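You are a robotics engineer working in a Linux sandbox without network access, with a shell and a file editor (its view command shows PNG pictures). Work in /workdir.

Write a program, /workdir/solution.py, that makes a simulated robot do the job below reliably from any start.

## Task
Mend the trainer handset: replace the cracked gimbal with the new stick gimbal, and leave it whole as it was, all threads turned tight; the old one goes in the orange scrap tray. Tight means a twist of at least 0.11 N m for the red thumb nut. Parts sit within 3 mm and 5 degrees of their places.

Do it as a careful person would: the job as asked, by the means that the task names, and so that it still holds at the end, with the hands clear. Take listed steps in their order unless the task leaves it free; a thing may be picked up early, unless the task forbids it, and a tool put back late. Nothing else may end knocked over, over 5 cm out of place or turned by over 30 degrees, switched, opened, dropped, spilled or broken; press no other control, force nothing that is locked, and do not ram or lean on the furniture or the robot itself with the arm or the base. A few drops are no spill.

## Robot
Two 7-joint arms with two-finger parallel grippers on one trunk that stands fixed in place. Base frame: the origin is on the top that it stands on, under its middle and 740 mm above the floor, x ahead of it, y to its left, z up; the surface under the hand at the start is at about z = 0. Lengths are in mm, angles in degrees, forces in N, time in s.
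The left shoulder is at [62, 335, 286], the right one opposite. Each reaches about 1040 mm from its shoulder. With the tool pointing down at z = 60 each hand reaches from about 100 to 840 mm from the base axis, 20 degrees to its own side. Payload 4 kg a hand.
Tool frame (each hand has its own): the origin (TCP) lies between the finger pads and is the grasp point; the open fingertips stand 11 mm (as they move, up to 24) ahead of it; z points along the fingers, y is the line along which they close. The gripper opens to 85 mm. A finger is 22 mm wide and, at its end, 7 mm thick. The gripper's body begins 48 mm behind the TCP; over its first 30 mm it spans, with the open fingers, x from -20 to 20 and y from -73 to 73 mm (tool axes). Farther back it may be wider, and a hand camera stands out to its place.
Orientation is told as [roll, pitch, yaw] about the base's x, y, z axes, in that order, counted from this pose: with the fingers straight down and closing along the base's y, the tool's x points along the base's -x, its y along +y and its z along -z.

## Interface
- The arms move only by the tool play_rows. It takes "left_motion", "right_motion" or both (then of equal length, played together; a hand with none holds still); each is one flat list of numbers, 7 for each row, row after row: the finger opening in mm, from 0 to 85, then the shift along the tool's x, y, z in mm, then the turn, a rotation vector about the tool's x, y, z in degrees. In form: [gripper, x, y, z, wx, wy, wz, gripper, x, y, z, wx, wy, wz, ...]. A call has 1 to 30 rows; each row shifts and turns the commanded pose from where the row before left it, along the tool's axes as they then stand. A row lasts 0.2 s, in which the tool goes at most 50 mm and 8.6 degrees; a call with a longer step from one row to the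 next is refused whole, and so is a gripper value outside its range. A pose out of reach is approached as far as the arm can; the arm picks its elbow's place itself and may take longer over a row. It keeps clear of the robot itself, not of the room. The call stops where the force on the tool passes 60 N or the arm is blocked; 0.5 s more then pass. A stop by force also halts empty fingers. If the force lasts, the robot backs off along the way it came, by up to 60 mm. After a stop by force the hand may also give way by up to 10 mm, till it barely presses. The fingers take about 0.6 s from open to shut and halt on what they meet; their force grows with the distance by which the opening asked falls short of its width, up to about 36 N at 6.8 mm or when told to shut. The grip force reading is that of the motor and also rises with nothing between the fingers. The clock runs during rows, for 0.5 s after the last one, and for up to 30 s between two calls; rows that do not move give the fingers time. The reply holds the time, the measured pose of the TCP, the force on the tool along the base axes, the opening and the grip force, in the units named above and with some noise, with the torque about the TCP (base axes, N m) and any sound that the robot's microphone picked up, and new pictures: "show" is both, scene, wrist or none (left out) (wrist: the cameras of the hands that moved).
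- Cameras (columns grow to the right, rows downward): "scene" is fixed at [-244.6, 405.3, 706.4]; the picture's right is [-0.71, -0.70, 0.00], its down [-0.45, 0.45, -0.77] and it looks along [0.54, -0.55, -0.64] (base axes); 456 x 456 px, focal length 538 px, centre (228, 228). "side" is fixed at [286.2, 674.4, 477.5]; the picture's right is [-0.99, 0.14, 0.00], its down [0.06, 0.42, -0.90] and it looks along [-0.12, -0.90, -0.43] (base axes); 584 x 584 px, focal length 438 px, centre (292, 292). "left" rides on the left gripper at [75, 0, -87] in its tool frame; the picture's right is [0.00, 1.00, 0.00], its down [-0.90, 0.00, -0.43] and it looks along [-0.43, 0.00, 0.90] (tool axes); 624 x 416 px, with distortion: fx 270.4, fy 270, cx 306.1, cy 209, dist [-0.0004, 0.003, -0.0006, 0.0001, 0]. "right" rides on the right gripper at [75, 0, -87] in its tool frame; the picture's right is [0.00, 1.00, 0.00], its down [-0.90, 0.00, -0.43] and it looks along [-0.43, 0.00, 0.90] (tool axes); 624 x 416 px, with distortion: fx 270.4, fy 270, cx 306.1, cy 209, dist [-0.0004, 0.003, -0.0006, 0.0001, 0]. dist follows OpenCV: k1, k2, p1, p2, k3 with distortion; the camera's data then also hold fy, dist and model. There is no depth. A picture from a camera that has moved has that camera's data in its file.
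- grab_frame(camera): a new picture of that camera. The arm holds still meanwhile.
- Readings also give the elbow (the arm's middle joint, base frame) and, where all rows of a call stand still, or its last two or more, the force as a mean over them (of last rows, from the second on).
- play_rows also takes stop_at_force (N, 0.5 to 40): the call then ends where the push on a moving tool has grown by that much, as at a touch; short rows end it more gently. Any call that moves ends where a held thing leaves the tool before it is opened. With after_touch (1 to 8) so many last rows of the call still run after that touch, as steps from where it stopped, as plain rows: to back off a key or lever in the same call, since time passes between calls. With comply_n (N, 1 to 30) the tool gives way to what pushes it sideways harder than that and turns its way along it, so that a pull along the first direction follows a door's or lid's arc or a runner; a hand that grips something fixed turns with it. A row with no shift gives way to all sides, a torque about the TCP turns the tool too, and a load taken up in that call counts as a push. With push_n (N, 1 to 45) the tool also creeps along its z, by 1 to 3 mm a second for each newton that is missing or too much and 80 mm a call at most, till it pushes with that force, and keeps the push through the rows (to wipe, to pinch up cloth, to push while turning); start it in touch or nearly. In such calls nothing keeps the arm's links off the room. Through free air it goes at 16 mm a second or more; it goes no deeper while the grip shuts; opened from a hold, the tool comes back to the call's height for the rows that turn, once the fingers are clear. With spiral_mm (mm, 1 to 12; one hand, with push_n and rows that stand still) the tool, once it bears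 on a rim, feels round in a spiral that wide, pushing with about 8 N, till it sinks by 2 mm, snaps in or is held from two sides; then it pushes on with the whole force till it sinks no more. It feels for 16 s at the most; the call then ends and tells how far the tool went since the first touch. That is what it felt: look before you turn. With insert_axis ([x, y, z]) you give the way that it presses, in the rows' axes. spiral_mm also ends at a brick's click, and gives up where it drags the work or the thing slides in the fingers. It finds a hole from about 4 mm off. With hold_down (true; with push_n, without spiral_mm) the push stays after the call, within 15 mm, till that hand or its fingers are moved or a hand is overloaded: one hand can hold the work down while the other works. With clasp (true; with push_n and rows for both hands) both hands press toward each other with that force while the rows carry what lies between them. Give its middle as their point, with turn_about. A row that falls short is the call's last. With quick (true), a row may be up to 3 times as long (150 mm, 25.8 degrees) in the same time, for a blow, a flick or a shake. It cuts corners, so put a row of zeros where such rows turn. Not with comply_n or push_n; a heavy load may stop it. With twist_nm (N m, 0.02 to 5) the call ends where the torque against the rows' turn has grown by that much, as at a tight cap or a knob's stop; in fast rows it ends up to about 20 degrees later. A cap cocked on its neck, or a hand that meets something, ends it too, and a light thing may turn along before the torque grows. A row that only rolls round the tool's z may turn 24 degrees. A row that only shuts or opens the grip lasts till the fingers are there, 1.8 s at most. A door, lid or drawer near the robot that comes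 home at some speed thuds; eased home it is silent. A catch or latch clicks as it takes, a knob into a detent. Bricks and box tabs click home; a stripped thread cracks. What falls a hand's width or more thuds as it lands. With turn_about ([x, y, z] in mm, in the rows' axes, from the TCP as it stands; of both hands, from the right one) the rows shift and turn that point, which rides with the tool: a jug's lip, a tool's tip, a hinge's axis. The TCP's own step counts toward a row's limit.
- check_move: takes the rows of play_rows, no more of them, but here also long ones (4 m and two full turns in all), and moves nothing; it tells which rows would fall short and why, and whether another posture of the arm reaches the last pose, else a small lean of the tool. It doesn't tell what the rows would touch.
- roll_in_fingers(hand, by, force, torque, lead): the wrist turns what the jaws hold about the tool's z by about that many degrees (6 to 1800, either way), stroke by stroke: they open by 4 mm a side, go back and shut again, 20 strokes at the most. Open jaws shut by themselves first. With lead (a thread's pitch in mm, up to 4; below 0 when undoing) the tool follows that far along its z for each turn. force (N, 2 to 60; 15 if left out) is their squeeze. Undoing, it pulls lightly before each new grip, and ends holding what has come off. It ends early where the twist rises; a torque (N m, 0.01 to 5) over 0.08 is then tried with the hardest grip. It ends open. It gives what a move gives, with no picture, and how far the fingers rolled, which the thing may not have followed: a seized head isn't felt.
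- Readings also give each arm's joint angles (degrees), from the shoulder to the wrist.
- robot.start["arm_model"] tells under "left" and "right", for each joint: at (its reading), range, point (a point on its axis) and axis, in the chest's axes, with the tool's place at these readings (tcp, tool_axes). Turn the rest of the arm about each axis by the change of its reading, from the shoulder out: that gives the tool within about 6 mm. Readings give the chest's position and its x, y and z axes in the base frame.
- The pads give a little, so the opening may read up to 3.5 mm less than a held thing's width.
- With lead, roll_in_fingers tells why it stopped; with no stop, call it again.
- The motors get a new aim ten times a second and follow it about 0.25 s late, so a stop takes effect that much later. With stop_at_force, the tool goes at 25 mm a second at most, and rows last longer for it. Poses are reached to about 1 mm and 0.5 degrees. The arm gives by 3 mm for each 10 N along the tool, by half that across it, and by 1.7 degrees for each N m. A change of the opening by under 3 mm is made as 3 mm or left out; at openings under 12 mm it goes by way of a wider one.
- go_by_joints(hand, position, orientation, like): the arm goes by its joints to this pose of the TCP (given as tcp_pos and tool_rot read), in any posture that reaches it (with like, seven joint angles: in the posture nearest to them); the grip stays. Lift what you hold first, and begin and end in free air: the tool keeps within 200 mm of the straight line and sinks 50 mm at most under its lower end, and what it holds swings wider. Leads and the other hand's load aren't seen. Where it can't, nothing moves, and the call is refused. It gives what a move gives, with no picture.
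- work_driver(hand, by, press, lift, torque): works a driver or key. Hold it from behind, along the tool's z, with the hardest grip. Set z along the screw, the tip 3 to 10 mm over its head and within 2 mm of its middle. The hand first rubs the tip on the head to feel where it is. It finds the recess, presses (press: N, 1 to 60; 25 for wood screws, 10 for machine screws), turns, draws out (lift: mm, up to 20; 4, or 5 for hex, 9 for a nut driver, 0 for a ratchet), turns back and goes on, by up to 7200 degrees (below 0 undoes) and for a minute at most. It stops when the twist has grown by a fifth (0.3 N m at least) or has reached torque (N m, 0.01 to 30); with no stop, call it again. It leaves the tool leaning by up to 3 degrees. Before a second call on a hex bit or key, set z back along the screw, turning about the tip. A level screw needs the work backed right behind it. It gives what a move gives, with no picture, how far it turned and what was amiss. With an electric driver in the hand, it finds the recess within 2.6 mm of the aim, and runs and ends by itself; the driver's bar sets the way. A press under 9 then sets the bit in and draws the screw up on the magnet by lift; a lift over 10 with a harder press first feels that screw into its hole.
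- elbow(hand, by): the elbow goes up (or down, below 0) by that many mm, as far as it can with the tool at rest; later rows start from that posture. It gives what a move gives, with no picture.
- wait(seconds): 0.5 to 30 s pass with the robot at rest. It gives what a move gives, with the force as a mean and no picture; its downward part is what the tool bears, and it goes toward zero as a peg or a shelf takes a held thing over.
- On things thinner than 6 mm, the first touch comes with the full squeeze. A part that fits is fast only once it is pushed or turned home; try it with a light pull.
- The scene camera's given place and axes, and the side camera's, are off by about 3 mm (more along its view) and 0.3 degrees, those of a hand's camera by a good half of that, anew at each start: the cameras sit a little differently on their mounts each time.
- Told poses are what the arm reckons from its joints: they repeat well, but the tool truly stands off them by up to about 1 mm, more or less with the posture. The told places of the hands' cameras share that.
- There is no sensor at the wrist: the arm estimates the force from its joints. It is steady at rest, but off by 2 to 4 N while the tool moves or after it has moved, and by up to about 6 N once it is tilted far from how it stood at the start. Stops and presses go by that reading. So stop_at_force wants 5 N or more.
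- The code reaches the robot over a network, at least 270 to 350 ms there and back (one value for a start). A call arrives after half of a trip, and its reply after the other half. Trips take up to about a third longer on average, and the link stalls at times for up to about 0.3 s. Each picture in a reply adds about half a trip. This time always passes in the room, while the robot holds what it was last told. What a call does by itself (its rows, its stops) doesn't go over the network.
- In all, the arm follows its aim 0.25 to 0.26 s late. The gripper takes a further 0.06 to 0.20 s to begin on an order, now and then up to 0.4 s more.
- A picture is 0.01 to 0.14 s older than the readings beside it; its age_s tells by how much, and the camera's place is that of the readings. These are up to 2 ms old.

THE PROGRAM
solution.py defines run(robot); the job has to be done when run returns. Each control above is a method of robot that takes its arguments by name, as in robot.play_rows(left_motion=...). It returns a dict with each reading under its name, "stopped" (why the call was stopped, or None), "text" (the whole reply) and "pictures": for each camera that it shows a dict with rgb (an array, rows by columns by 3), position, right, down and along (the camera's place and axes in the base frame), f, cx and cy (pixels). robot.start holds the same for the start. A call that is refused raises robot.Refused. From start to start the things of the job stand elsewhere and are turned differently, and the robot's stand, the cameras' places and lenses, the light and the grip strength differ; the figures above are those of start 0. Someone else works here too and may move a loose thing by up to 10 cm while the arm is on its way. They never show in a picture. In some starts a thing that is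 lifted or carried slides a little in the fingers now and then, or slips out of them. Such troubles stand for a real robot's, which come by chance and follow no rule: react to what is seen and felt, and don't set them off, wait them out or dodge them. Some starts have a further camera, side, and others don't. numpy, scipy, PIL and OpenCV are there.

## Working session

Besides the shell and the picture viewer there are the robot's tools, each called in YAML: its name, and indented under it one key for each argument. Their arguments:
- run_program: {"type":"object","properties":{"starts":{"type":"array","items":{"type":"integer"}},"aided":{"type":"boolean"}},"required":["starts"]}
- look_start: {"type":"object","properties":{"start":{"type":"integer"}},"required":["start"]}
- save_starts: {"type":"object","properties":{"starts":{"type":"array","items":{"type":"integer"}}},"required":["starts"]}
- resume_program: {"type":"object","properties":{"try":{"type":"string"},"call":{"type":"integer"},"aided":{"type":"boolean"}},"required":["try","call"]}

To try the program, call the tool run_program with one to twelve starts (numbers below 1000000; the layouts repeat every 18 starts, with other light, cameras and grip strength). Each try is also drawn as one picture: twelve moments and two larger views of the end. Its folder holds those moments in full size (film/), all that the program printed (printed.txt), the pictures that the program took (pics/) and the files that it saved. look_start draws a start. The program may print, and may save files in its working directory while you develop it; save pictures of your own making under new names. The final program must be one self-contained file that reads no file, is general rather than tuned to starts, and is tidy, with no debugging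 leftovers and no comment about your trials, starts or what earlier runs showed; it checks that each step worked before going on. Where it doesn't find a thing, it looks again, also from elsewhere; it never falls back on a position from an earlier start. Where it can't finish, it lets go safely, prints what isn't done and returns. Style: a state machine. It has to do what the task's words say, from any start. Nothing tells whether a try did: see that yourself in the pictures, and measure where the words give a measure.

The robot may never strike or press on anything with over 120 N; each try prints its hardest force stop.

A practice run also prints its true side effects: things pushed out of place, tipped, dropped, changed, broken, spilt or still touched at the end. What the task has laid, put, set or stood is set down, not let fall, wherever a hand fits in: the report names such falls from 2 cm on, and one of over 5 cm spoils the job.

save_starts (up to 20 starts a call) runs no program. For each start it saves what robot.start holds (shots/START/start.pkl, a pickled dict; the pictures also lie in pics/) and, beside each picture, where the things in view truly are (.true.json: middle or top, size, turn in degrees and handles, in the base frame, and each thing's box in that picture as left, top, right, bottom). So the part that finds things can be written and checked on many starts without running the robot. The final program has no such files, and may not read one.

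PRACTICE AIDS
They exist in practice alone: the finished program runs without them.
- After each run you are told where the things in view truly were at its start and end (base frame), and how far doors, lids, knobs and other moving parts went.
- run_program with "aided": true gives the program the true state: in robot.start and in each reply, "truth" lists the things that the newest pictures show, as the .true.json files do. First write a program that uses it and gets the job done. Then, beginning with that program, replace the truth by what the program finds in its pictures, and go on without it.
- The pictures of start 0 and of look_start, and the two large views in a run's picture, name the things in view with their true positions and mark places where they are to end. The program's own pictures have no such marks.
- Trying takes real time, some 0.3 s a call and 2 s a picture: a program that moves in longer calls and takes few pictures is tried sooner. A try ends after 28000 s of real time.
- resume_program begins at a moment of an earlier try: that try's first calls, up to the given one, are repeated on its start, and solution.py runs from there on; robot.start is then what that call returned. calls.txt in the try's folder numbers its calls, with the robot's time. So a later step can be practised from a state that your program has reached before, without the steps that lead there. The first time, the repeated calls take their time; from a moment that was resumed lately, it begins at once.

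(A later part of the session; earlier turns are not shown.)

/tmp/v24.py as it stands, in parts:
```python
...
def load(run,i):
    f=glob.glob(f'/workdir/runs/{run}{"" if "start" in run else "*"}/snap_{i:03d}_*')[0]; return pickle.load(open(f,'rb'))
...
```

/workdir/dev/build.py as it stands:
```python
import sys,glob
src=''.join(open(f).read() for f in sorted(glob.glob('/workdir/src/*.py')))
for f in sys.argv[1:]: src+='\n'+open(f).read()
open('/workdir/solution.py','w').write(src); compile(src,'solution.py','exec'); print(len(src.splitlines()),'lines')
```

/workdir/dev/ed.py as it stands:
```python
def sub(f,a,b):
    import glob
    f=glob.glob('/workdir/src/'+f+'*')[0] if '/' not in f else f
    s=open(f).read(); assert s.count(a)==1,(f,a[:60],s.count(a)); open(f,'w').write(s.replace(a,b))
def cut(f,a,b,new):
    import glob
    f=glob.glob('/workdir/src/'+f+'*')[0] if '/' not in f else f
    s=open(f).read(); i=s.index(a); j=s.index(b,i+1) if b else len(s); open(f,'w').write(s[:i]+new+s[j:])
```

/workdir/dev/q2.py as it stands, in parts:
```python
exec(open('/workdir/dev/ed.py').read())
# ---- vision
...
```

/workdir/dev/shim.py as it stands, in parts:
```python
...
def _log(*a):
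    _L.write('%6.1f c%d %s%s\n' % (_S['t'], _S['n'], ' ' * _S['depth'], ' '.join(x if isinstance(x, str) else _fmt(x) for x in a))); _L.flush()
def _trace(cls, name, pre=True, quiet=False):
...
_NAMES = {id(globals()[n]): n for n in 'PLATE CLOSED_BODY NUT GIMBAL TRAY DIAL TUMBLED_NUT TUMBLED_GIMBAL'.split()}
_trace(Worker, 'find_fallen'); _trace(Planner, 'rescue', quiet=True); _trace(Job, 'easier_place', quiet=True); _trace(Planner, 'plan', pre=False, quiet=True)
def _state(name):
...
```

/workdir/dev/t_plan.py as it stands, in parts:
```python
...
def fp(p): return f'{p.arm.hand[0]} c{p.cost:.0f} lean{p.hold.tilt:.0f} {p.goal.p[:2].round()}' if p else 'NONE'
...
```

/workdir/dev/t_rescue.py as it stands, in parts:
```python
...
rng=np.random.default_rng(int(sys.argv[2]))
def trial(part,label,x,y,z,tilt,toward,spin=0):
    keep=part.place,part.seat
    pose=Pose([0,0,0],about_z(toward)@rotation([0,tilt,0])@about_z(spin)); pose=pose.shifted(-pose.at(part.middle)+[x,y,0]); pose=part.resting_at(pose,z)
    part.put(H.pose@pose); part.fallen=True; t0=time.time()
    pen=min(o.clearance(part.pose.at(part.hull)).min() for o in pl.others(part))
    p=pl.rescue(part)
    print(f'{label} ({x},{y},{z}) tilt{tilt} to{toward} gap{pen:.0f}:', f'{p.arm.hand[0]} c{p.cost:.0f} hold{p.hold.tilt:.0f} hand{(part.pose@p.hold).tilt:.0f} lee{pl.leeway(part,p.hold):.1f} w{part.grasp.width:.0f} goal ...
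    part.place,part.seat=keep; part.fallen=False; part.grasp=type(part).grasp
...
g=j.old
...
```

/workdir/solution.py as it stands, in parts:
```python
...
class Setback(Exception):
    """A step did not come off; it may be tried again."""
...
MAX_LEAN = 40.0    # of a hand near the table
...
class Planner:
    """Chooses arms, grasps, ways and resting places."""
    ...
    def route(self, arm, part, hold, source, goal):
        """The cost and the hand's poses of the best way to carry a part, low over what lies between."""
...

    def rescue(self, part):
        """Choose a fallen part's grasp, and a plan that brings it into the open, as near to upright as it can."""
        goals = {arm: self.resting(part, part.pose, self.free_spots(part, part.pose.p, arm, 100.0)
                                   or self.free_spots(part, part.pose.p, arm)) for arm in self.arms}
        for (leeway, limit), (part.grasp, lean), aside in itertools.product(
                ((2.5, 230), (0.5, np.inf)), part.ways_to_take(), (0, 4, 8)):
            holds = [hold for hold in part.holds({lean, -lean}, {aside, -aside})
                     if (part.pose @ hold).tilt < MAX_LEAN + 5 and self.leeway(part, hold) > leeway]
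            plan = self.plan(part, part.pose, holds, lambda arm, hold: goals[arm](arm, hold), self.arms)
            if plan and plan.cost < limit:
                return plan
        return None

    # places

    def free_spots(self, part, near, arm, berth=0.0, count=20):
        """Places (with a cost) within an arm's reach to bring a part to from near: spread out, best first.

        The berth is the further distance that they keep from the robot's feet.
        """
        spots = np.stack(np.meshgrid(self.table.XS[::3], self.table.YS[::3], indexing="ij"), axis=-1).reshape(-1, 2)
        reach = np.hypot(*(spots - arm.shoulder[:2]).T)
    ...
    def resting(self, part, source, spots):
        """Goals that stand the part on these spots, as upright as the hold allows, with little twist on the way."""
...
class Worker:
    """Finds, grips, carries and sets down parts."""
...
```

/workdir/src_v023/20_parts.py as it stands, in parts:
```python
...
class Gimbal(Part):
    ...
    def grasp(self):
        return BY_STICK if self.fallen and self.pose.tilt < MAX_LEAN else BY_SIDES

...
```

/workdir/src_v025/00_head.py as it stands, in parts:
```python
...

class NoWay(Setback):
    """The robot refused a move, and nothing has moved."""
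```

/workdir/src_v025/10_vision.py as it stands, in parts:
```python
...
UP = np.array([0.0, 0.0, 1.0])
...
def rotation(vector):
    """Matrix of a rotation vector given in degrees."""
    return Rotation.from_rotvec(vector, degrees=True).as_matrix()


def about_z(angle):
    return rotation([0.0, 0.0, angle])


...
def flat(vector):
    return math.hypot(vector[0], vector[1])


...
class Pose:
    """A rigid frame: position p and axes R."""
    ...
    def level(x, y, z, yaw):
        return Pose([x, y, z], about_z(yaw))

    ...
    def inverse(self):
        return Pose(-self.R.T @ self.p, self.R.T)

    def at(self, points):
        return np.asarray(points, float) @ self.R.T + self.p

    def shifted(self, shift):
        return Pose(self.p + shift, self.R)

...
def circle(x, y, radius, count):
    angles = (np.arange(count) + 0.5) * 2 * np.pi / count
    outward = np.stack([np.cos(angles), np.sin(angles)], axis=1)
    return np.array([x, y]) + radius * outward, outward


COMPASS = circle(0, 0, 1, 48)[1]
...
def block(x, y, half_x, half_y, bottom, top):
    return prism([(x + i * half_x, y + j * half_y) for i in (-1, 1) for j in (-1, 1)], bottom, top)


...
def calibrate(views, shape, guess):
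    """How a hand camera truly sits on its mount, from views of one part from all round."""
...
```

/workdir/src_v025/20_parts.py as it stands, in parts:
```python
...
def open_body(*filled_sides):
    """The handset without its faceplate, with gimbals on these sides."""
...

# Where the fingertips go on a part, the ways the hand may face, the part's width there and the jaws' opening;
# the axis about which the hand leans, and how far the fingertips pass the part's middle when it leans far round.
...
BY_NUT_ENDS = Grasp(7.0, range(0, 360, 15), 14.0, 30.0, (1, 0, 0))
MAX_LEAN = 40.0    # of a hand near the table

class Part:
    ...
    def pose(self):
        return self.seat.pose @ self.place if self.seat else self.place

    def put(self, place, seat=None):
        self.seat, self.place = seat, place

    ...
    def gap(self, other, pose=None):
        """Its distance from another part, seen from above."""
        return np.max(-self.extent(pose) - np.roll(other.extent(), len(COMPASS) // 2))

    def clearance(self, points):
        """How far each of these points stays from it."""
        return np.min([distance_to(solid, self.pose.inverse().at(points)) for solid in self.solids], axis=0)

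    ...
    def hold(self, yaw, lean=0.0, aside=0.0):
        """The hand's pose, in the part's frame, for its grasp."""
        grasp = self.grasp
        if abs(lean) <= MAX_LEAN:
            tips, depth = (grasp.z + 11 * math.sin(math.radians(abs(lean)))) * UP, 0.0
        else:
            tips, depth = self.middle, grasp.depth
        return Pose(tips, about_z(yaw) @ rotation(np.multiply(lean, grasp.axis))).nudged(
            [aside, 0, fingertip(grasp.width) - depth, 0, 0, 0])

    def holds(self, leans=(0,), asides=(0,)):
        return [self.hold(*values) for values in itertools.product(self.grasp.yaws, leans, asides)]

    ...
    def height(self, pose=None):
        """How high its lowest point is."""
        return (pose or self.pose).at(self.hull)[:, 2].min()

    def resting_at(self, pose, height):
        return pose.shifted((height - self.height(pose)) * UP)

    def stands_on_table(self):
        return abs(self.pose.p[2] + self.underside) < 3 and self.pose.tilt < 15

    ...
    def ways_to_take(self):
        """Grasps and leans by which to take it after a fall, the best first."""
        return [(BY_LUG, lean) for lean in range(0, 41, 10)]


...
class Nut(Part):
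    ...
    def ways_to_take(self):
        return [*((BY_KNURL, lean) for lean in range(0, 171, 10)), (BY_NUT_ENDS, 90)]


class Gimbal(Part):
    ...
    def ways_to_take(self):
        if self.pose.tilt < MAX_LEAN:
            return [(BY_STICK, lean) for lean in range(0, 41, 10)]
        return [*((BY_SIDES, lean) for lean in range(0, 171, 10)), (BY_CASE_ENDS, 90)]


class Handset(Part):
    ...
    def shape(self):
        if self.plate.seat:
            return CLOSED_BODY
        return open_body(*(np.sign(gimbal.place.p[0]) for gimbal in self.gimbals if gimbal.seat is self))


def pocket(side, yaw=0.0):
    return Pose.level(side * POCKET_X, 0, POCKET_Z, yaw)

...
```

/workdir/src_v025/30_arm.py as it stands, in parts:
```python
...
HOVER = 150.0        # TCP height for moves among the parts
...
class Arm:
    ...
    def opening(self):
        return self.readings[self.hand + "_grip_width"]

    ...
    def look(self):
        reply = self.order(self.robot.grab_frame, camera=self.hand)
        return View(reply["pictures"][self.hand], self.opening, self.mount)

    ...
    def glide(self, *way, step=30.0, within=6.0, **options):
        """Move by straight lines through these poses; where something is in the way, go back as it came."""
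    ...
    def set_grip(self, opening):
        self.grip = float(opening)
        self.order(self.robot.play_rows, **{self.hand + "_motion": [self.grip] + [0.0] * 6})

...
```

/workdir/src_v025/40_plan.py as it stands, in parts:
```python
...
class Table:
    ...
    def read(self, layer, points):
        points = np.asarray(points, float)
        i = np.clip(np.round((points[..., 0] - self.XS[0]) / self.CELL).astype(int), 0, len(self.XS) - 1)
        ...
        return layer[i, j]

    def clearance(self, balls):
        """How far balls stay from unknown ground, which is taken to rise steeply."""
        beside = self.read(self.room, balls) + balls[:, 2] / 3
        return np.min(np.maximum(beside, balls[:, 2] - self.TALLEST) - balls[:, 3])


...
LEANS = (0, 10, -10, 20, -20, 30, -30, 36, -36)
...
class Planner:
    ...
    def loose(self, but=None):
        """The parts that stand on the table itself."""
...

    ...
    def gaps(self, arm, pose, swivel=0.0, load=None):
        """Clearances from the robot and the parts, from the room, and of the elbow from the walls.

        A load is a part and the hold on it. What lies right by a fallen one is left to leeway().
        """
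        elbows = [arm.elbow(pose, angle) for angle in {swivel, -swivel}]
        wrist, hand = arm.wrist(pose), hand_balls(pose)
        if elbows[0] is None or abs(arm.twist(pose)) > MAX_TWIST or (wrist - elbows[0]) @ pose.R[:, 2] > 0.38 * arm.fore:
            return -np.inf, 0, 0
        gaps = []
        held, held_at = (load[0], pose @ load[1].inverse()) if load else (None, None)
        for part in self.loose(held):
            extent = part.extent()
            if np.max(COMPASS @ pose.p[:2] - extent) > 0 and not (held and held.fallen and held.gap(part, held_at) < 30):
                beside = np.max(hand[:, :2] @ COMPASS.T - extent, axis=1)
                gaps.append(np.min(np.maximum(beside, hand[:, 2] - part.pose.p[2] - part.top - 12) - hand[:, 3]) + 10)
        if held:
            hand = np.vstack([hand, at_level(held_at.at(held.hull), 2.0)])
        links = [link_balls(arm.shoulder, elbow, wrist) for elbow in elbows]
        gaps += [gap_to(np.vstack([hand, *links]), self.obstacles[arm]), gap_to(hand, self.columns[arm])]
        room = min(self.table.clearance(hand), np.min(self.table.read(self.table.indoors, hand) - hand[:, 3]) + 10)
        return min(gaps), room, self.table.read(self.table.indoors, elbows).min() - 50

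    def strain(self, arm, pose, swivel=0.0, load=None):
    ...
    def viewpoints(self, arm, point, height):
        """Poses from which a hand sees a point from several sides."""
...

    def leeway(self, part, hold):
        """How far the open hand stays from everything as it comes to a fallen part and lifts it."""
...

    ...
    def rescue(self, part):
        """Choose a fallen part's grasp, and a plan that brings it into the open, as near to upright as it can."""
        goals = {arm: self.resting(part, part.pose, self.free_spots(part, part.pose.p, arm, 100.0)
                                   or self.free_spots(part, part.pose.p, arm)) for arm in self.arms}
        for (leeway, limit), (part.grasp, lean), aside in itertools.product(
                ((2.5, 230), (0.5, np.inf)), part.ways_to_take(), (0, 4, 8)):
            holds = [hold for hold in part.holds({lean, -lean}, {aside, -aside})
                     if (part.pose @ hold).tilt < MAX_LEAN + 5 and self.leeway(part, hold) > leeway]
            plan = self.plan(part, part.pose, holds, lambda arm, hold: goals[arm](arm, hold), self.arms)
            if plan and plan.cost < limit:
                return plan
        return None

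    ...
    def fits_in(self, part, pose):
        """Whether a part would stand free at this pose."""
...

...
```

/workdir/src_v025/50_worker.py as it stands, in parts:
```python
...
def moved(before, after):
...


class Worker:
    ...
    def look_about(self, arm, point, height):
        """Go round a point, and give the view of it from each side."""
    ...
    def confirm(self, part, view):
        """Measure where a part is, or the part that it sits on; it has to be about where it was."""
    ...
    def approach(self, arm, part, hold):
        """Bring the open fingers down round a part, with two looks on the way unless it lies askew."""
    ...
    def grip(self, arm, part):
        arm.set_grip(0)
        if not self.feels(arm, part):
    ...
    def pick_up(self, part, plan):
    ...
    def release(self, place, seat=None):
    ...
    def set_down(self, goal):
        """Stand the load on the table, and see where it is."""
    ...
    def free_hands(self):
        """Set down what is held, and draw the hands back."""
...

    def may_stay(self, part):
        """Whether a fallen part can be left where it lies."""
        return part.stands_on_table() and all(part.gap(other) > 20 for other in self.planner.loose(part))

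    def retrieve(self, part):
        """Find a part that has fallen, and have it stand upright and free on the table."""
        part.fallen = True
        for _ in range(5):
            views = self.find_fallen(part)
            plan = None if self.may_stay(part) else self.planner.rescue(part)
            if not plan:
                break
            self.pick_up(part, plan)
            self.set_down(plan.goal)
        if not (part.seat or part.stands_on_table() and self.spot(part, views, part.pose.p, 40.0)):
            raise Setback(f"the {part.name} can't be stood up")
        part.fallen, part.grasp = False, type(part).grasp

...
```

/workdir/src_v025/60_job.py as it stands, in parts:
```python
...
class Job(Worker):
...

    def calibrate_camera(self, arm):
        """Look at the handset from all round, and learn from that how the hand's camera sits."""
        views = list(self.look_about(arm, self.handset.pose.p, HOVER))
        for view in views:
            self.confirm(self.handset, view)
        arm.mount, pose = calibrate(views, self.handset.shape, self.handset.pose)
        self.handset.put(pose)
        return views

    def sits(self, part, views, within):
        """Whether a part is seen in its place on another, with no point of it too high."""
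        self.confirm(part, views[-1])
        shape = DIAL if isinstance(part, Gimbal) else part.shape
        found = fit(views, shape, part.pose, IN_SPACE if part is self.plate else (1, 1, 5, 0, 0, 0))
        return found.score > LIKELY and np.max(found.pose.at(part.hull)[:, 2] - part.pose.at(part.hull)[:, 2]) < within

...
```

```bash
cd /workdir; cat > /tmp/e1.py <<'EOF'
exec(open('/workdir/dev/ed.py').read())
# 2: stricter room for fallen parts
sub('40','''    def clearance(self, balls):
        """How far balls stay from unknown ground, which is taken to rise steeply."""
        beside = self.read(self.room, balls) + balls[:, 2] / 3
''','''    def clearance(self, balls, sheer=False):
        """How far balls stay from unknown ground, which is taken to rise steeply, or straight up."""
        beside = self.read(self.room, balls) + (0 if sheer else balls[:, 2] / 3)
''')
sub('40','''        A load is a part and the hold on it. What lies right by a fallen one is left to leeway().
        """''','''        A load is a part and the hold on it. What lies right by a fallen one is left to leeway(),
        and as the hand may lean far for it, unknown ground then counts as sheer.
        """''')
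sub('40','''        held, held_at = (load[0], pose @ load[1].inverse()) if load else (None, None)
        for part in self.loose(held):
            extent = part.extent()
            if np.max(COMPASS @ pose.p[:2] - extent) > 0 and not (held and held.fallen and held.gap(part, held_at) < 30):
''','''        held, held_at, fallen = (load[0], pose @ load[1].inverse(), load[0].fallen) if load else (None, None, False)
        for part in self.loose(held):
            extent = part.extent()
            if np.max(COMPASS @ pose.p[:2] - extent) > 0 and not (fallen and held.gap(part, held_at) < 30):
''')
sub('40','''        room = min(self.table.clearance(hand), np.min(self.table.read(self.table.indoors, hand) - hand[:, 3]) + 10)
        return min(gaps), room, self.table.read(self.table.indoors, elbows).min() - 50
''','''        table = self.table
        room = min(table.clearance(hand, fallen), np.min(table.read(table.indoors, hand) - hand[:, 3]) + 10)
        return min(gaps), room, table.read(table.indoors, elbows).min() - 50
''')
# 1: calibrate on the faceplate
cut('60','    def calibrate_camera(self, arm):','    def sits(self','''    def calibrate_camera(self, arm):
        """Look at the faceplate from all round, and learn from that how the hand's camera sits."""
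        part = self.plate.seat or self.plate
        views = list(self.look_about(arm, part.pose.p, HOVER))
        for view in views:
            self.confirm(part, view)
        if len(views) > 1:
            arm.mount, pose = calibrate(views, part.shape, part.pose)
            part.put(pose)
        return views

''')
cut('60','    def retrieve(self, part):','    def may_stay','''    # parts that have fallen

    def retrieve(self, part):
        for arm in self.arms:
            if part.tumbles and arm.mount is None and len(self.planner.viewpoints(arm, self.plate.pose.p, HOVER)) > 2:
                with contextlib.suppress(Setback):
                    self.calibrate_camera(arm)
        try:
            super().retrieve(part)
        except OutOfReach:
            self.slide_handset_from(part)
            raise

    def slide_handset_from(self, part):
        """Make room round a part that lies too close by the handset to be taken."""
        handset, planner = self.handset, self.planner
        if self.plate.seat and part.gap(handset) < 60:
            poses = [handset.pose.shifted([*shift, 0]) for radius in (50, 80) for shift in circle(0, 0, radius, 16)[0]]
            goals = [(-3 * handset.gap(part, pose), pose) for pose in poses if planner.fits_in(handset, pose)]
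            plan = planner.plan(handset, handset.pose, handset.holds(LEANS), lambda *_: goals, self.arms)
            if plan:
                self.pick_up(handset, plan)
                plan.arm.glide(plan.goal @ plan.hold, step=5.0)
                self.release(plan.goal)
                self.confirm(handset, plan.arm.look())

''')
sub('50','''            plan = None if self.may_stay(part) else self.planner.rescue(part)
            if not plan:
                break
''','''            if self.may_stay(part):
                break
            plan = self.planner.rescue(part)
            if not plan:
                if part.stands_on_table():
                    break
                raise OutOfReach(f"no hand can get at the {part.name}")
''')
sub('00','''class NoWay(Setback):
    """The robot refused a move, and nothing has moved."""
''','''class NoWay(Setback):
    """The robot refused a move, and nothing has moved."""


class OutOfReach(Setback):
    """A fallen part lies where the fingers can't get round it."""
''')
EOF
python /tmp/e1.py; cat dev/t_rescue.py; sed -n '/def retrieve/,/def recover/p' src/50_worker.py
```

```text
exec(open('/workdir/dev/t_plan.py').read().split('ims=[]')[0])
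n=int(sys.argv[1]); j=Dry(Fake(n)); j.n=n; j.out=''; pl=j.planner; H=j.handset
j.survey(); j.make_room()
for a in j.arms: a.stowed=a is not j.main
rng=np.random.default_rng(int(sys.argv[2]))
def trial(part,label,x,y,z,tilt,toward,spin=0):
    keep=part.place,part.seat
    pose=Pose([0,0,0],about_z(toward)@rotation([0,tilt,0])@about_z(spin)); pose=pose.shifted(-pose.at(part.middle)+[x,y,0]); pose=part.resting_at(pose,z)
    part.put(H.pose@pose); part.fallen=True; t0=time.time()
    pen=min(o.clearance(part.pose.at(part.hull)).min() for o in pl.others(part))
    p=pl.rescue(part)
    print(f'{label} ({x},{y},{z}) tilt{tilt} to{toward} gap{pen:.0f}:', f'{p.arm.hand[0]} c{p.cost:.0f} hold{p.hold.tilt:.0f} hand{(part.pose@p.hold).tilt:.0f} lee{pl.leeway(part,p.hold):.1f} w{part.grasp.width:.0f} goal tilt{p.goal.tilt:.0f} hand{(p.goal@p.hold).tilt:.0f} {p.goal.p[:2].round()}' if p else 'NONE', '%.0fs'%(time.time()-t0),flush=True)
    part.place,part.seat=keep; part.fallen=False; part.grasp=type(part).grasp
nut=j.nuts[1]
for a in [(20,82,0,0,0),(30,100,0,0,0),(45,85,0,0,0),(20,110,0,0,0),(50,-84,0,0,0),(100,0,0,0,0),(100,0,0,90,0),(100,0,0,90,90),(130,0,0,180,0),(100,20,0,180,0),(22,30,41,0,0),(22,30,41,180,0),(47,14,39,25,90),(16,-40,41,90,45),(140,30,0,28,45)]:
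    trial(nut,'nut',*a)
for nut in j.nuts:
    nut.put(nut.on_table(*pl.free_spots(nut,nut.pose.p,j.main)[0][1],0))
j.lift_plate()
g=j.old
for a in [(47,0,14,20,0),(0,0,14,0,0),(20,40,14,30,90),(47,10,20,90,90),(0,-30,14,90,0),(115,0,0,90,0),(115,0,0,90,90),(130,0,0,127,0),(115,0,0,127,90),(113,0,0,0,0),(0,-96,0,0,0),(0,-100,0,40,-90),(100,0,0,35,0)]:
    trial(g,'gim',*a)
    def retrieve(self, part):
        """Find a part that has fallen, and have it stand upright and free on the table."""
        part.fallen = True
        for _ in range(5):
            views = self.find_fallen(part)
            if self.may_stay(part):
                break
            plan = self.planner.rescue(part)
            if not plan:
                if part.stands_on_table():
                    break
                raise OutOfReach(f"no hand can get at the {part.name}")
            self.pick_up(part, plan)
            self.set_down(plan.goal)
        if not (part.seat or part.stands_on_table() and self.spot(part, views, part.pose.p, 40.0)):
            raise Setback(f"the {part.name} can't be stood up")
        part.fallen, part.grasp = False, type(part).grasp

    def recover(self):
```

```bash
cd /workdir; cat > /tmp/e2.py <<'EOF'
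exec(open('/workdir/dev/ed.py').read())
sub('00','''

class OutOfReach(Setback):
    """A fallen part lies where the fingers can't get round it."""
''','')
cut('60','''        try:
            super().retrieve(part)''','    def may_stay','''        super().retrieve(part)

''')
sub('50','''            if not plan:
                if part.stands_on_table():
                    break
                raise OutOfReach(f"no hand can get at the {part.name}")
            self.pick_up(part, plan)
            self.set_down(plan.goal)
''','''            if plan:
                self.pick_up(part, plan)
                self.set_down(plan.goal)
            elif not self.clear_round(part):
                break
''')
sub('50','''    def retrieve(self, part):
''','''    def clear_round(self, part):
        """Slide the nearest thing away from a part that lies too close by it; tells whether that could be done."""
        planner = self.planner
        other = min(planner.loose(part), key=part.gap)
        if not other.grasp or part.gap(other) > 60 or part.height() > 3:
            return False
        poses = [other.pose.shifted([*shift, 0]) for distance in (50, 80) for shift in circle(0, 0, distance, 16)[0]]
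        goals = [(-3 * other.gap(part, pose), pose) for pose in poses if planner.fits_in(other, pose)]
        plan = planner.plan(other, other.pose, other.usable(other.holds(LEANS)), lambda *_: goals, self.arms)
        if plan:
            self.approach(plan.arm, other, plan.hold)
            self.grip(plan.arm, other)
            plan.arm.glide(plan.goal @ plan.hold, step=5.0)
            other.put(plan.goal)
            self.free_hands()
        return bool(plan)

    def retrieve(self, part):
''')
sub('20','''        return open_body(*(np.sign(gimbal.place.p[0]) for gimbal in self.gimbals if gimbal.seat is self))
''','''        return open_body(*(np.sign(gimbal.place.p[0]) for gimbal in self.gimbals if gimbal.seat is self))

    def usable(self, holds):
        return holds if self.plate.seat else []
''')
EOF
python /tmp/e2.py; cat > /tmp/t_r2.py <<'EOF'
s=open('/workdir/dev/t_rescue.py').read()
s=s.replace("    part.place,part.seat=keep;","""    if not p:
        hp=H.pose; j.approach=j.grip=j.free_hands=lambda *a:None
        for a in j.arms: a.glide=lambda *a,**k:None
        t0=time.time(); r=j.clear_round(part); print('   clear',r,(hp.inverse()@H.pose).p.round(),'gap %.0f'%part.gap(H),'then',fp(pl.rescue(part)) if r else '','%.0fs'%(time.time()-t0)); H.put(hp)
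    part.place,part.seat=keep;""")
exec(s)
EOF
(OMP_NUM_THREADS=1 timeout 560 python /tmp/t_r2.py 15 0 > /tmp/r15.txt 2>&1 &); OMP_NUM_THREADS=1 timeout 560 python /tmp/t_r2.py 8 0 > /tmp/r8.txt 2>&1; sleep 5; cat /tmp/r15.txt; echo; cat /tmp/r8.txt
```

```text
nut (20,82,0) tilt0 to0 gap-3: NONE 4s
   clear True [ 67. -44.   0.] gap 20 then l c27 lean0 [310.  40.] 1s
nut (30,100,0) tilt0 to0 gap6: l c67 hold0 hand0 lee3.3 w22 goal tilt0 hand0 [370. 115.] 1s
nut (45,85,0) tilt0 to0 gap1: NONE 4s
   clear True [-79.  15.   0.] gap 27 then l c12 lean0 [ 250. -125.] 1s
nut (20,110,0) tilt0 to0 gap6: l c52 hold0 hand0 lee3.6 w22 goal tilt0 hand0 [355. 115.] 1s
nut (50,-84,0) tilt0 to0 gap1: l c58 hold0 hand0 lee5.0 w22 goal tilt0 hand0 [ 265. -200.] 1s
nut (100,0,0) tilt0 to0 gap-1: l c12 hold0 hand0 lee5.0 w22 goal tilt0 hand0 [ 265. -200.] 1s
nut (100,0,0) tilt90 to0 gap1: l c135 hold60 hand30 lee3.5 w22 goal tilt20 hand40 [ 295. -245.] 1s
nut (100,0,0) tilt90 to90 gap-1: l c12 hold90 hand0 lee3.4 w14 goal tilt90 hand0 [ 265. -200.] 2s
nut (130,0,0) tilt180 to0 gap29: r c194 hold140 hand40 lee3.4 w22 goal tilt100 hand40 [ 505. -305.] 2s
nut (100,20,0) tilt180 to0 gap-0: l c119 hold170 hand10 lee2.3 w22 goal tilt130 hand40 [ 295. -245.] 4s
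nut (22,30,41) tilt0 to0 gap-0: l c38 hold0 hand0 lee3.7 w22 goal tilt0 hand0 [ 265. -200.] 1s
nut (22,30,41) tilt180 to0 gap-0: l c153 hold170 hand10 lee2.7 w22 goal tilt130 hand40 [ 265. -200.] 3s
nut (47,14,39) tilt25 to90 gap-1: l c87 hold10 hand15 lee2.6 w22 goal tilt0 hand10 [ 265. -200.] 1s
nut (16,-40,41) tilt90 to45 gap-1: l c182 hold50 hand40 lee2.6 w22 goal tilt10 hand40 [ 295. -245.] 1s
nut (140,30,0) tilt28 to45 gap39: l c84 hold0 hand28 lee4.0 w22 goal tilt0 hand0 [ 280. -200.] 1s
gim (47,0,14) tilt20 to0 gap-8: l c122 hold0 hand20 lee11.1 w10 goal tilt0 hand0 [ 325. -290.] 2s
gim (0,0,14) tilt0 to0 gap-8: r c91 hold0 hand0 lee11.1 w10 goal tilt0 hand0 [ 400. -275.] 2s
gim (20,40,14) tilt30 to90 gap-8: r c142 hold0 hand30 lee5.1 w10 goal tilt0 hand0 [ 370. -290.] 2s
gim (47,10,20) tilt90 to90 gap-2: l c200 hold60 hand30 lee3.0 w48 goal tilt20 hand40 [ 340. -275.] 3s
gim (0,-30,14) tilt90 to0 gap-8: r c103 hold90 hand0 lee5.5 w24 goal tilt90 hand0 [ 415. -275.] 2s
gim (115,0,0) tilt90 to0 gap13: r c212 hold50 hand40 lee5.4 w48 goal tilt10 hand40 [ 445. -275.] 1s
gim (115,0,0) tilt90 to90 gap1: l c60 hold90 hand0 lee5.5 w24 goal tilt90 hand0 [ 325. -290.] 2s
gim (130,0,0) tilt127 to0 gap14: r c200 hold90 hand37 lee5.5 w48 goal tilt50 hand40 [ 460. -290.] 1s
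gim (115,0,0) tilt127 to90 gap1: NONE 2s
   clear False [0. 0. 0.] gap -1 then  0s
gim (113,0,0) tilt0 to0 gap0: l c61 hold0 hand0 lee11.1 w10 goal tilt0 hand0 [ 325. -290.] 2s
gim (0,-96,0) tilt0 to0 gap-2: l c150 hold10 hand10 lee3.0 w10 goal tilt0 hand10 [ 295. -290.] 2s

nut (20,82,0) tilt0 to0 gap-3: NONE 4s
   clear True [ 25. -76.   0.] gap 48 then r c16 lean0 [370.  10.] 1s
nut (30,100,0) tilt0 to0 gap6: r c49 hold0 hand0 lee3.3 w22 goal tilt0 hand0 [385. -80.] 1s
nut (45,85,0) tilt0 to0 gap1: NONE 4s
   clear True [ 25. -76.   0.] gap 51 then r c16 lean0 [355. -20.] 1s
nut (20,110,0) tilt0 to0 gap6: r c48 hold0 hand0 lee3.6 w22 goal tilt0 hand0 [385. -80.] 1s
nut (50,-84,0) tilt0 to0 gap1: r c78 hold0 hand0 lee5.0 w22 goal tilt0 hand0 [385. -80.] 1s
nut (100,0,0) tilt0 to0 gap-1: r c42 hold0 hand0 lee5.0 w22 goal tilt0 hand0 [ 415. -230.] 1s
nut (100,0,0) tilt90 to0 gap1: l c189 hold60 hand30 lee3.5 w22 goal tilt20 hand40 [ 400. -155.] 1s
nut (100,0,0) tilt90 to90 gap-1: r c36 hold90 hand0 lee3.4 w14 goal tilt90 hand0 [ 415. -230.] 2s
nut (130,0,0) tilt180 to0 gap29: r c195 hold140 hand40 lee3.4 w22 goal tilt100 hand40 [ 430. -275.] 2s
nut (100,20,0) tilt180 to0 gap-0: r c137 hold170 hand10 lee2.3 w22 goal tilt130 hand40 [ 385. -275.] 4s
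nut (22,30,41) tilt0 to0 gap-0: r c45 hold0 hand0 lee2.7 w22 goal tilt0 hand0 [385. -80.] 1s
nut (22,30,41) tilt180 to0 gap-0: r c147 hold170 hand10 lee2.7 w22 goal tilt130 hand40 [385. -80.] 3s
nut (47,14,39) tilt25 to90 gap-1: r c94 hold10 hand15 lee2.6 w22 goal tilt0 hand10 [385. -80.] 1s
nut (16,-40,41) tilt90 to45 gap-1: r c216 hold50 hand40 lee2.6 w22 goal tilt10 hand40 [400. 220.] 1s
nut (140,30,0) tilt28 to45 gap39: l c116 hold0 hand28 lee4.0 w22 goal tilt0 hand0 [385. -80.] 1s
gim (47,0,14) tilt20 to0 gap-8: r c87 hold0 hand20 lee8.6 w10 goal tilt0 hand0 [385. -80.] 2s
gim (0,0,14) tilt0 to0 gap-8: r c54 hold0 hand0 lee11.1 w10 goal tilt0 hand0 [385. -80.] 2s
gim (20,40,14) tilt30 to90 gap-8: r c148 hold0 hand30 lee3.6 w10 goal tilt0 hand0 [385. -80.] 2s
gim (47,10,20) tilt90 to90 gap-2: r c180 hold60 hand30 lee3.0 w48 goal tilt20 hand40 [ 400. -140.] 2s
gim (0,-30,14) tilt90 to0 gap-8: r c72 hold90 hand0 lee5.5 w24 goal tilt90 hand0 [385. -80.] 2s
gim (115,0,0) tilt90 to0 gap13: l c224 hold50 hand40 lee5.4 w48 goal tilt10 hand40 [ 400. -155.] 1s
gim (115,0,0) tilt90 to90 gap1: r c58 hold90 hand0 lee5.5 w24 goal tilt90 hand0 [ 385. -110.] 2s
gim (130,0,0) tilt127 to0 gap16: l c190 hold90 hand37 lee5.5 w48 goal tilt50 hand40 [ 400. -140.] 1s
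gim (115,0,0) tilt127 to90 gap1: NONE 1s
   clear False [0. 0. 0.] gap -0 then  0s
gim (113,0,0) tilt0 to0 gap0: r c39 hold0 hand0 lee2.6 w10 goal tilt0 hand0 [ 385. -110.] 2s
gim (0,-96,0) tilt0 to0 gap-2: r c81 hold0 hand0 lee10.7 w10 goal tilt0 hand0 [385. 235.] 1s
gim (0,-100,0) tilt40 to-90 gap0: r c202 hold10 hand30 lee5.5 w48 goal tilt0 hand10 [385. 235.] 1s
gim (100,0,0) tilt35 to0 gap2: l c145 hold0 hand35 lee11.1 w10 goal tilt0 hand0 [385. -80.] 1s
```

```bash
cd /workdir; cat > /tmp/e3.py <<'EOF'
exec(open('/workdir/dev/ed.py').read())
cut('20','# Where the fingertips go on a part','MAX_LEAN = 40.0','''# The height at which the fingertips stand on a part, the ways the hand may face, the part's width there and the
# jaws' opening. For a hand that leans far round: the height that it aims at, the axis about which it leans, and
# how far the fingertips pass the part's middle.
Grasp = collections.namedtuple("Grasp", "z yaws width opening waist axis depth", defaults=(None, (0, 1, 0), 2.5))
BY_LUG = Grasp(44.0, (90, 270), 12.0, 32.0)
BY_SIDES = Grasp(12.0, (0, 90, 180, 270), 48.0, 62.0, 12.0)
BY_STICK = Grasp(38.0, range(0, 360, 30), 10.0, 32.0, 46.0)
BY_CASE_ENDS = Grasp(None, range(0, 360, 15), 24.0, 38.0, 12.0, (1, 0, 0), -9.0)
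BY_KNURL = Grasp(2.8, range(0, 360, 30), 22.0, 32.0, 9.0)
BY_NUT_ENDS = Grasp(None, range(0, 360, 15), 14.0, 30.0, 8.0, (1, 0, 0))
''')
sub('20','''            tips, depth = (grasp.z + 11 * math.sin(math.radians(abs(lean)))) * UP, 0.0
        else:
            tips, depth = self.middle, grasp.depth
        return Pose(tips, about_z(yaw)''','''            tips, depth = grasp.z + 11 * math.sin(math.radians(abs(lean))), 0.0
        else:
            tips, depth = grasp.waist, grasp.depth
        return Pose(tips * UP, about_z(yaw)''')
sub('20','''        return [*((BY_SIDES, lean) for lean in range(0, 171, 10)), (BY_CASE_ENDS, 90)]
''','''        return [*((BY_SIDES, lean) for lean in range(0, 171, 10)), (BY_CASE_ENDS, 90),
                *((BY_STICK, lean) for lean in range(50, 111, 20))]
''')
EOF
python /tmp/e3.py; cat > /tmp/t_r3.py <<'EOF'
s=open('/workdir/dev/t_rescue.py').read()
s=s[:s.index("for a in [(20,82")]+s[s.index("for nut in j.nuts:"):s.index("for a in [(47,0,14,20")]
exec(s)
import io,contextlib
n=bad=0
while n<int(sys.argv[3]):
    tilt=rng.choice([0,90,124],p=[.2,.4,.4]); to=int(rng.uniform(0,360)); ang=rng.uniform(0,360)
    pose=Pose([0,0,0],about_z(to)@rotation([0,tilt,0])); pose=g.resting_at(pose.shifted(-pose.at(g.middle)),0)
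    keep=g.place,g.seat; d=about_z(ang)[:,0]
    for r in range(70,200):
        q=H.pose@pose.shifted(r*d)
        pts=q.at(np.vstack([g.hull,block(0,0,24,0,0,24),block(0,0,0,24,0,24),block(0,0,24,24,12,12)]))
        if H.clearance(pts).min()>1: break
    r+=rng.uniform(0,8); q=H.pose@pose.shifted(r*d)
    if min(flat(q.p-f[:2]+(0,)) -f[2] for f in [np.array(f) for f in pl.feet] if True)<10 if False else min(np.hypot(*(q.p[:2]-f[:2]))-f[2] for f in map(np.array,pl.feet))<5: continue
    if min(g.gap(o,q) for o in pl.loose(g) if o is not H)<0: continue
    n+=1; trial(g,'gim',round(r*d[0]),round(r*d[1]),0,tilt,to)
EOF
(OMP_NUM_THREADS=1 timeout 560 python /tmp/t_r3.py 15 0 40 > /tmp/r15.txt 2>&1 &); OMP_NUM_THREADS=1 timeout 560 python /tmp/t_r3.py 8 1 40 > /tmp/r8.txt 2>&1; sleep 25; grep -c . /tmp/r15.txt /tmp/r8.txt; grep 'NONE\|w10.*\|Error' /tmp/r15.txt | grep -v 'tilt0 to'; echo; grep 'NONE\|w10.*\|Error' /tmp/r8.txt | grep -v 'tilt0 to'; grep NONE /tmp/r8.txt /tmp/r15.txt | grep 'tilt0 to'
```

```text
/tmp/r15.txt:39
/tmp/r8.txt:40
gim (114,30,0) tilt124 to97 gap2: NONE 2s
gim (-13,-104,0) tilt124 to12 gap2: NONE 2s
gim (-33,103,0) tilt124 to194 gap2: NONE 2s
gim (-45,-109,0) tilt124 to234 gap4: NONE 2s
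gim (-62,104,0) tilt124 to21 gap3: NONE 2s
gim (-24,-96,0) tilt90 to264 gap9: NONE 6s
gim (5,-105,0) tilt124 to5 gap5: NONE 2s
gim (64,-100,0) tilt124 to23 gap2: NONE 2s
gim (-27,110,0) tilt124 to201 gap5: NONE 2s
gim (85,-96,0) tilt124 to45 gap2: NONE 2s
gim (-70,104,0) tilt124 to183 gap9: r c228 hold110 hand14 lee3.4 w10 goal tilt70 hand40 [ 520. -290.] 2s

gim (-127,12,0) tilt124 to100 gap9: r c806 hold90 hand34 lee1.8 w10 goal tilt50 hand40 [400. 220.] 4s
gim (-121,-32,0) tilt124 to260 gap4: NONE 2s
gim (72,100,0) tilt124 to346 gap6: r c131 hold110 hand14 lee3.4 w10 goal tilt70 hand40 [385. -80.] 2s
gim (52,-101,0) tilt124 to22 gap2: NONE 2s
gim (-4,100,0) tilt124 to87 gap1: r c769 hold90 hand34 lee1.8 w10 goal tilt50 hand40 [385. -80.] 4s
gim (33,126,0) tilt124 to159 gap9: r c771 hold90 hand34 lee1.8 w10 goal tilt50 hand40 [385. -80.] 4s
/tmp/r15.txt:gim (-117,-70,0) tilt0 to103 gap10: NONE 50s
```

```bash
cd /workdir; cat > /tmp/e4.py <<'EOF'
exec(open('/workdir/dev/ed.py').read())
sub('20','BY_STICK = Grasp(38.0, range(0, 360, 30), 10.0, 32.0, 46.0)','BY_STICK = Grasp(38.0, range(0, 360, 30), 10.0, 24.0, 46.0)')
sub('40','((2.5, 230), (0.5, np.inf)), part.ways_to_take()','((2.5, 230), (0.5, 300), (0.5, np.inf)), part.ways_to_take()')
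sub('20','''        return holds if self.plate.seat else []
''','''        """Without its faceplate it has no lug, and is held by a long wall."""
        walls = [Pose.level(x, y, -16, 90) for x in (-45, 45) for y in (-67, 67)]
        return holds if self.plate.seat else [wall @ hold for wall in walls for hold in holds]
''')
sub('50','''        plan = planner.plan(other, other.pose, other.usable(other.holds(LEANS)), lambda *_: goals, self.arms)
        if plan:
            self.approach(plan.arm, other, plan.hold)
            self.grip(plan.arm, other)
            plan.arm.glide(plan.goal @ plan.hold, step=5.0)
            other.put(plan.goal)
            self.free_hands()
''','''        holds = [hold for hold in other.usable(other.holds(LEANS)) if planner.leeway(other, hold) > 1.5]
        plan = planner.plan(other, other.pose, holds, lambda *_: goals, self.arms)
        if plan:
            self.approach(plan.arm, other, plan.hold)
            plan.arm.set_grip(0)
            plan.arm.glide(plan.goal @ plan.hold, step=5.0)
            self.free_hands()
            other.put(plan.goal)
            self.confirm(other, plan.arm.look())
''')
EOF
python /tmp/e4.py; python - <<'EOF'
s=open('/tmp/t_r3.py').read()
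s=s.replace("exec(s)\n",'''s=s.replace("    part.place,part.seat=keep;","""    if not p:
        hp=H.pose; j.approach=lambda a,o,h:print('   hold',a.hand,h.p.round(),round(h.tilt),end=''); j.confirm=j.grip=j.free_hands=lambda *a:None
        for a in j.arms: a.glide=a.set_grip=a.look=lambda *a,**k:None
        t0=time.time(); r=j.clear_round(part); print('   clear',r,(hp.inverse()@H.pose).p.round(),'gap %.0f'%part.gap(H),'then',fp(pl.rescue(part)) if r else '','%.0fs'%(time.time()-t0)); H.put(hp)
    part.place,part.seat=keep;""")
exec(s)
''')
open('/workdir/dev/t_wall.py','w').write(s)
EOF
(OMP_NUM_THREADS=1 timeout 560 python dev/t_wall.py 15 0 40 > /tmp/r15.txt 2>&1 &); OMP_NUM_THREADS=1 timeout 560 python dev/t_wall.py 8 1 40 > /tmp/r8.txt 2>&1; sleep 65; grep -c . /tmp/r15.txt /tmp/r8.txt; grep 'NONE\|w10.*\|Error\|clear\| c[3-9][0-9][0-9]' /tmp/r15.txt | grep -v 'tilt0 to.*hold'; echo; grep 'NONE\|w10.*\|Error\|clear\| c[3-9][0-9][0-9]' /tmp/r8.txt | grep -v 'tilt0 to.*hold'
```

```text
/tmp/r15.txt:47
/tmp/r8.txt:42
gim (114,30,0) tilt124 to97 gap2: l c173 hold110 hand14 lee1.5 w10 goal tilt70 hand40 [ 340. -275.] 4s
gim (-13,-104,0) tilt124 to12 gap2: NONE 3s
   hold left [ 49. -67.  54.] 10   clear True [-10.  49.   0.] gap 50 then l c213 lean90 [ 295. -290.] 4s
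gim (-33,103,0) tilt124 to194 gap2: NONE 3s
   hold left [ 45. -67.  53.] 0   clear True [ 67. -44.   0.] gap 44 then r c219 lean80 [325.  25.] 2s
gim (-45,-109,0) tilt124 to234 gap4: NONE 3s
   hold left [ 45. -67.  53.] 0   clear True [-10.  49.   0.] gap 52 then NONE 4s
gim (-62,104,0) tilt124 to21 gap3: NONE 3s
   hold left [ 45. -67.  53.] 0   clear True [ 67. -44.   0.] gap 62 then l c183 lean80 [325.  25.] 2s
gim (-24,-96,0) tilt90 to264 gap9: NONE 10s
   hold left [ 45. -67.  53.] 0   clear True [-10.  49.   0.] gap 57 then r c208 lean110 [ 355. -380.] 3s
gim (5,-105,0) tilt124 to5 gap5: l c188 hold110 hand14 lee2.8 w10 goal tilt70 hand40 [ 295. -290.] 2s
gim (64,-100,0) tilt124 to23 gap2: NONE 3s
   hold left [53. 67. 55.] 20   clear True [-10.  49.   0.] gap 48 then l c209 lean90 [ 325. -290.] 4s
gim (-117,-70,0) tilt0 to103 gap10: NONE 76s
   hold left [ 45. -67.  53.] 0   clear True [ 67. -44.   0.] gap 65 then l c57 lean0 [250.  70.] 2s
gim (-27,110,0) tilt124 to201 gap5: NONE 3s
   hold left [ 45. -67.  53.] 0   clear True [ 67. -44.   0.] gap 50 then r c204 lean80 [325.  25.] 2s
gim (85,-96,0) tilt124 to45 gap2: l c159 hold110 hand14 lee1.1 w10 goal tilt70 hand40 [ 280. -290.] 3s
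gim (-70,104,0) tilt124 to183 gap9: r c228 hold110 hand14 lee3.4 w10 goal tilt70 hand40 [ 520. -290.] 2s

gim (-127,12,0) tilt124 to100 gap9: r c237 hold110 hand14 lee3.4 w10 goal tilt70 hand40 [400. 220.] 5s
gim (-121,-32,0) tilt124 to260 gap4: NONE 3s
   hold right [ 45. -67.  53.] 0   clear True [ 52. -60.   0.] gap 58 then r c129 lean100 [370. 205.] 2s
gim (24,109,0) tilt124 to101 gap6: r c885 hold80 hand44 lee0.7 w48 goal tilt40 hand40 [ 400. -140.] 11s
gim (72,100,0) tilt124 to346 gap6: r c131 hold110 hand14 lee3.4 w10 goal tilt70 hand40 [385. -80.] 2s
gim (52,-101,0) tilt124 to22 gap2: NONE 3s
   hold right [-45. -67.  53.] 0   clear True [ 6. 80.  0.] gap 78 then l c230 lean80 [370. 235.] 4s
gim (-4,100,0) tilt124 to87 gap1: r c289 hold110 hand14 lee3.4 w10 goal tilt70 hand40 [385. -80.] 5s
gim (33,126,0) tilt124 to159 gap9: l c240 hold110 hand14 lee3.4 w10 goal tilt70 hand40 [385. -80.] 4s
```

```bash
cd /workdir; cat > /tmp/e5.py <<'EOF'
exec(open('/workdir/dev/ed.py').read())
cut('40','    def rescue(self, part):','    # places','''    def rescue(self, part, leeway, limit):
        """Choose a fallen part's grasp, and a plan that brings it into the open, as near to upright as it can."""
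        goals = {arm: self.resting(part, part.pose, self.free_spots(part, part.pose.p, arm, 100.0)
                                   or self.free_spots(part, part.pose.p, arm)) for arm in self.arms}
        for (part.grasp, lean), aside in itertools.product(part.ways_to_take(), (0, 4, 8)):
            holds = [hold for hold in part.holds({lean, -lean}, {aside, -aside})
                     if (part.pose @ hold).tilt < MAX_LEAN + 5 and self.leeway(part, hold) > leeway]
            plan = self.plan(part, part.pose, holds, lambda arm, hold: goals[arm](arm, hold), self.arms)
            if plan and plan.cost < limit:
                return plan
        return None

''')
sub('50','''            plan = self.planner.rescue(part)
            if plan:
                self.pick_up(part, plan)
                self.set_down(plan.goal)
            elif not self.clear_round(part):
                break
''','''            plan = self.planner.rescue(part, 2.5, 230) or self.planner.rescue(part, 0.5, 300)
            if not plan and self.clear_round(part):
                continue
            plan = plan or self.planner.rescue(part, 0.5, np.inf)
            if not plan:
                break
            self.pick_up(part, plan)
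            self.set_down(plan.goal)
''')
sub('dev/shim.py',"_trace(Worker, 'find_fallen');","_trace(Worker, 'find_fallen'); _trace(Worker, 'clear_round');")
EOF
python /tmp/e5.py; sed -i 's/pl.rescue(part)/(pl.rescue(part,2.5,230) or pl.rescue(part,.5,300))/g' dev/t_rescue.py dev/t_wall.py
cat > dev/chaos2.py <<'EOF'
# ======== dev: let parts fall right beside the handset, and practise sliding it away
_rng = np.random.default_rng(); _done = collections.Counter(); _carry = Worker.carry
def _chaos(self, goal):
    part, arm, hold, _ = self.load; H = self.handset
    if part.tumbles and not part.fallen and not _done[type(part)] and flat(arm.pose.p - H.pose.p) < 70:
        _done[type(part)] += 1
        source = arm.aim @ hold.inverse(); options = []
        for x, y in ([(20, 84), (-20, 84), (24, 80), (-24, 80)] if isinstance(part, Nut) and _rng.random() < 0.7 else
                     [(x, y) for x in (-50, 0, 50) for y in (-1, 1) for y in [y * (70 + 0.45 * part.radius)]] + [(x * (86 + 0.45 * part.radius), y) for x in (-1, 1) for y in (-30, 30)]):
            p = H.pose.at([x, y, 0]); pose = source.shifted([p[0] - source.p[0], p[1] - source.p[1], 0])
            cost, way = self.planner.route(arm, part, hold, source, pose)
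            if cost < 200: options.append(way)
        if options:
            way = options[_rng.integers(len(options))]
            arm.glide(way[0], step=6.0); arm.glide(*way[1:], step=25.0)
            _log('DROP', part, 'at', H.pose.inverse() @ arm.aim @ hold.inverse())
            arm.set_grip(part.grasp.width + 18); _done['force', id(part)] = 2
            raise Setback('d')
    return _carry(self, goal)
Worker.carry = _chaos
_rescue = Planner.rescue
def _no_rescue(self, part, leeway, limit):
    if _done['force', id(part)] and limit < np.inf:
        _done['force', id(part)] -= 1
        return None
    if isinstance(part, Gimbal) and part.pose.tilt > 100 and not _done['stick', id(part)]:
        _done['stick', id(part)] = 1; part.ways_to_take = lambda: [(BY_STICK, 110), (BY_STICK, 90)]
        plan = _rescue(self, part, leeway, 300); del part.ways_to_take
        if plan: return plan
    return _rescue(self, part, leeway, limit)
Planner.rescue = _no_rescue
EOF
python dev/build.py dev/shim.py dev/chaos2.py; python -m pyflakes solution.py 2>&1 | head
```

```text
2220 lines
python3.13: No module named pyflakes
```

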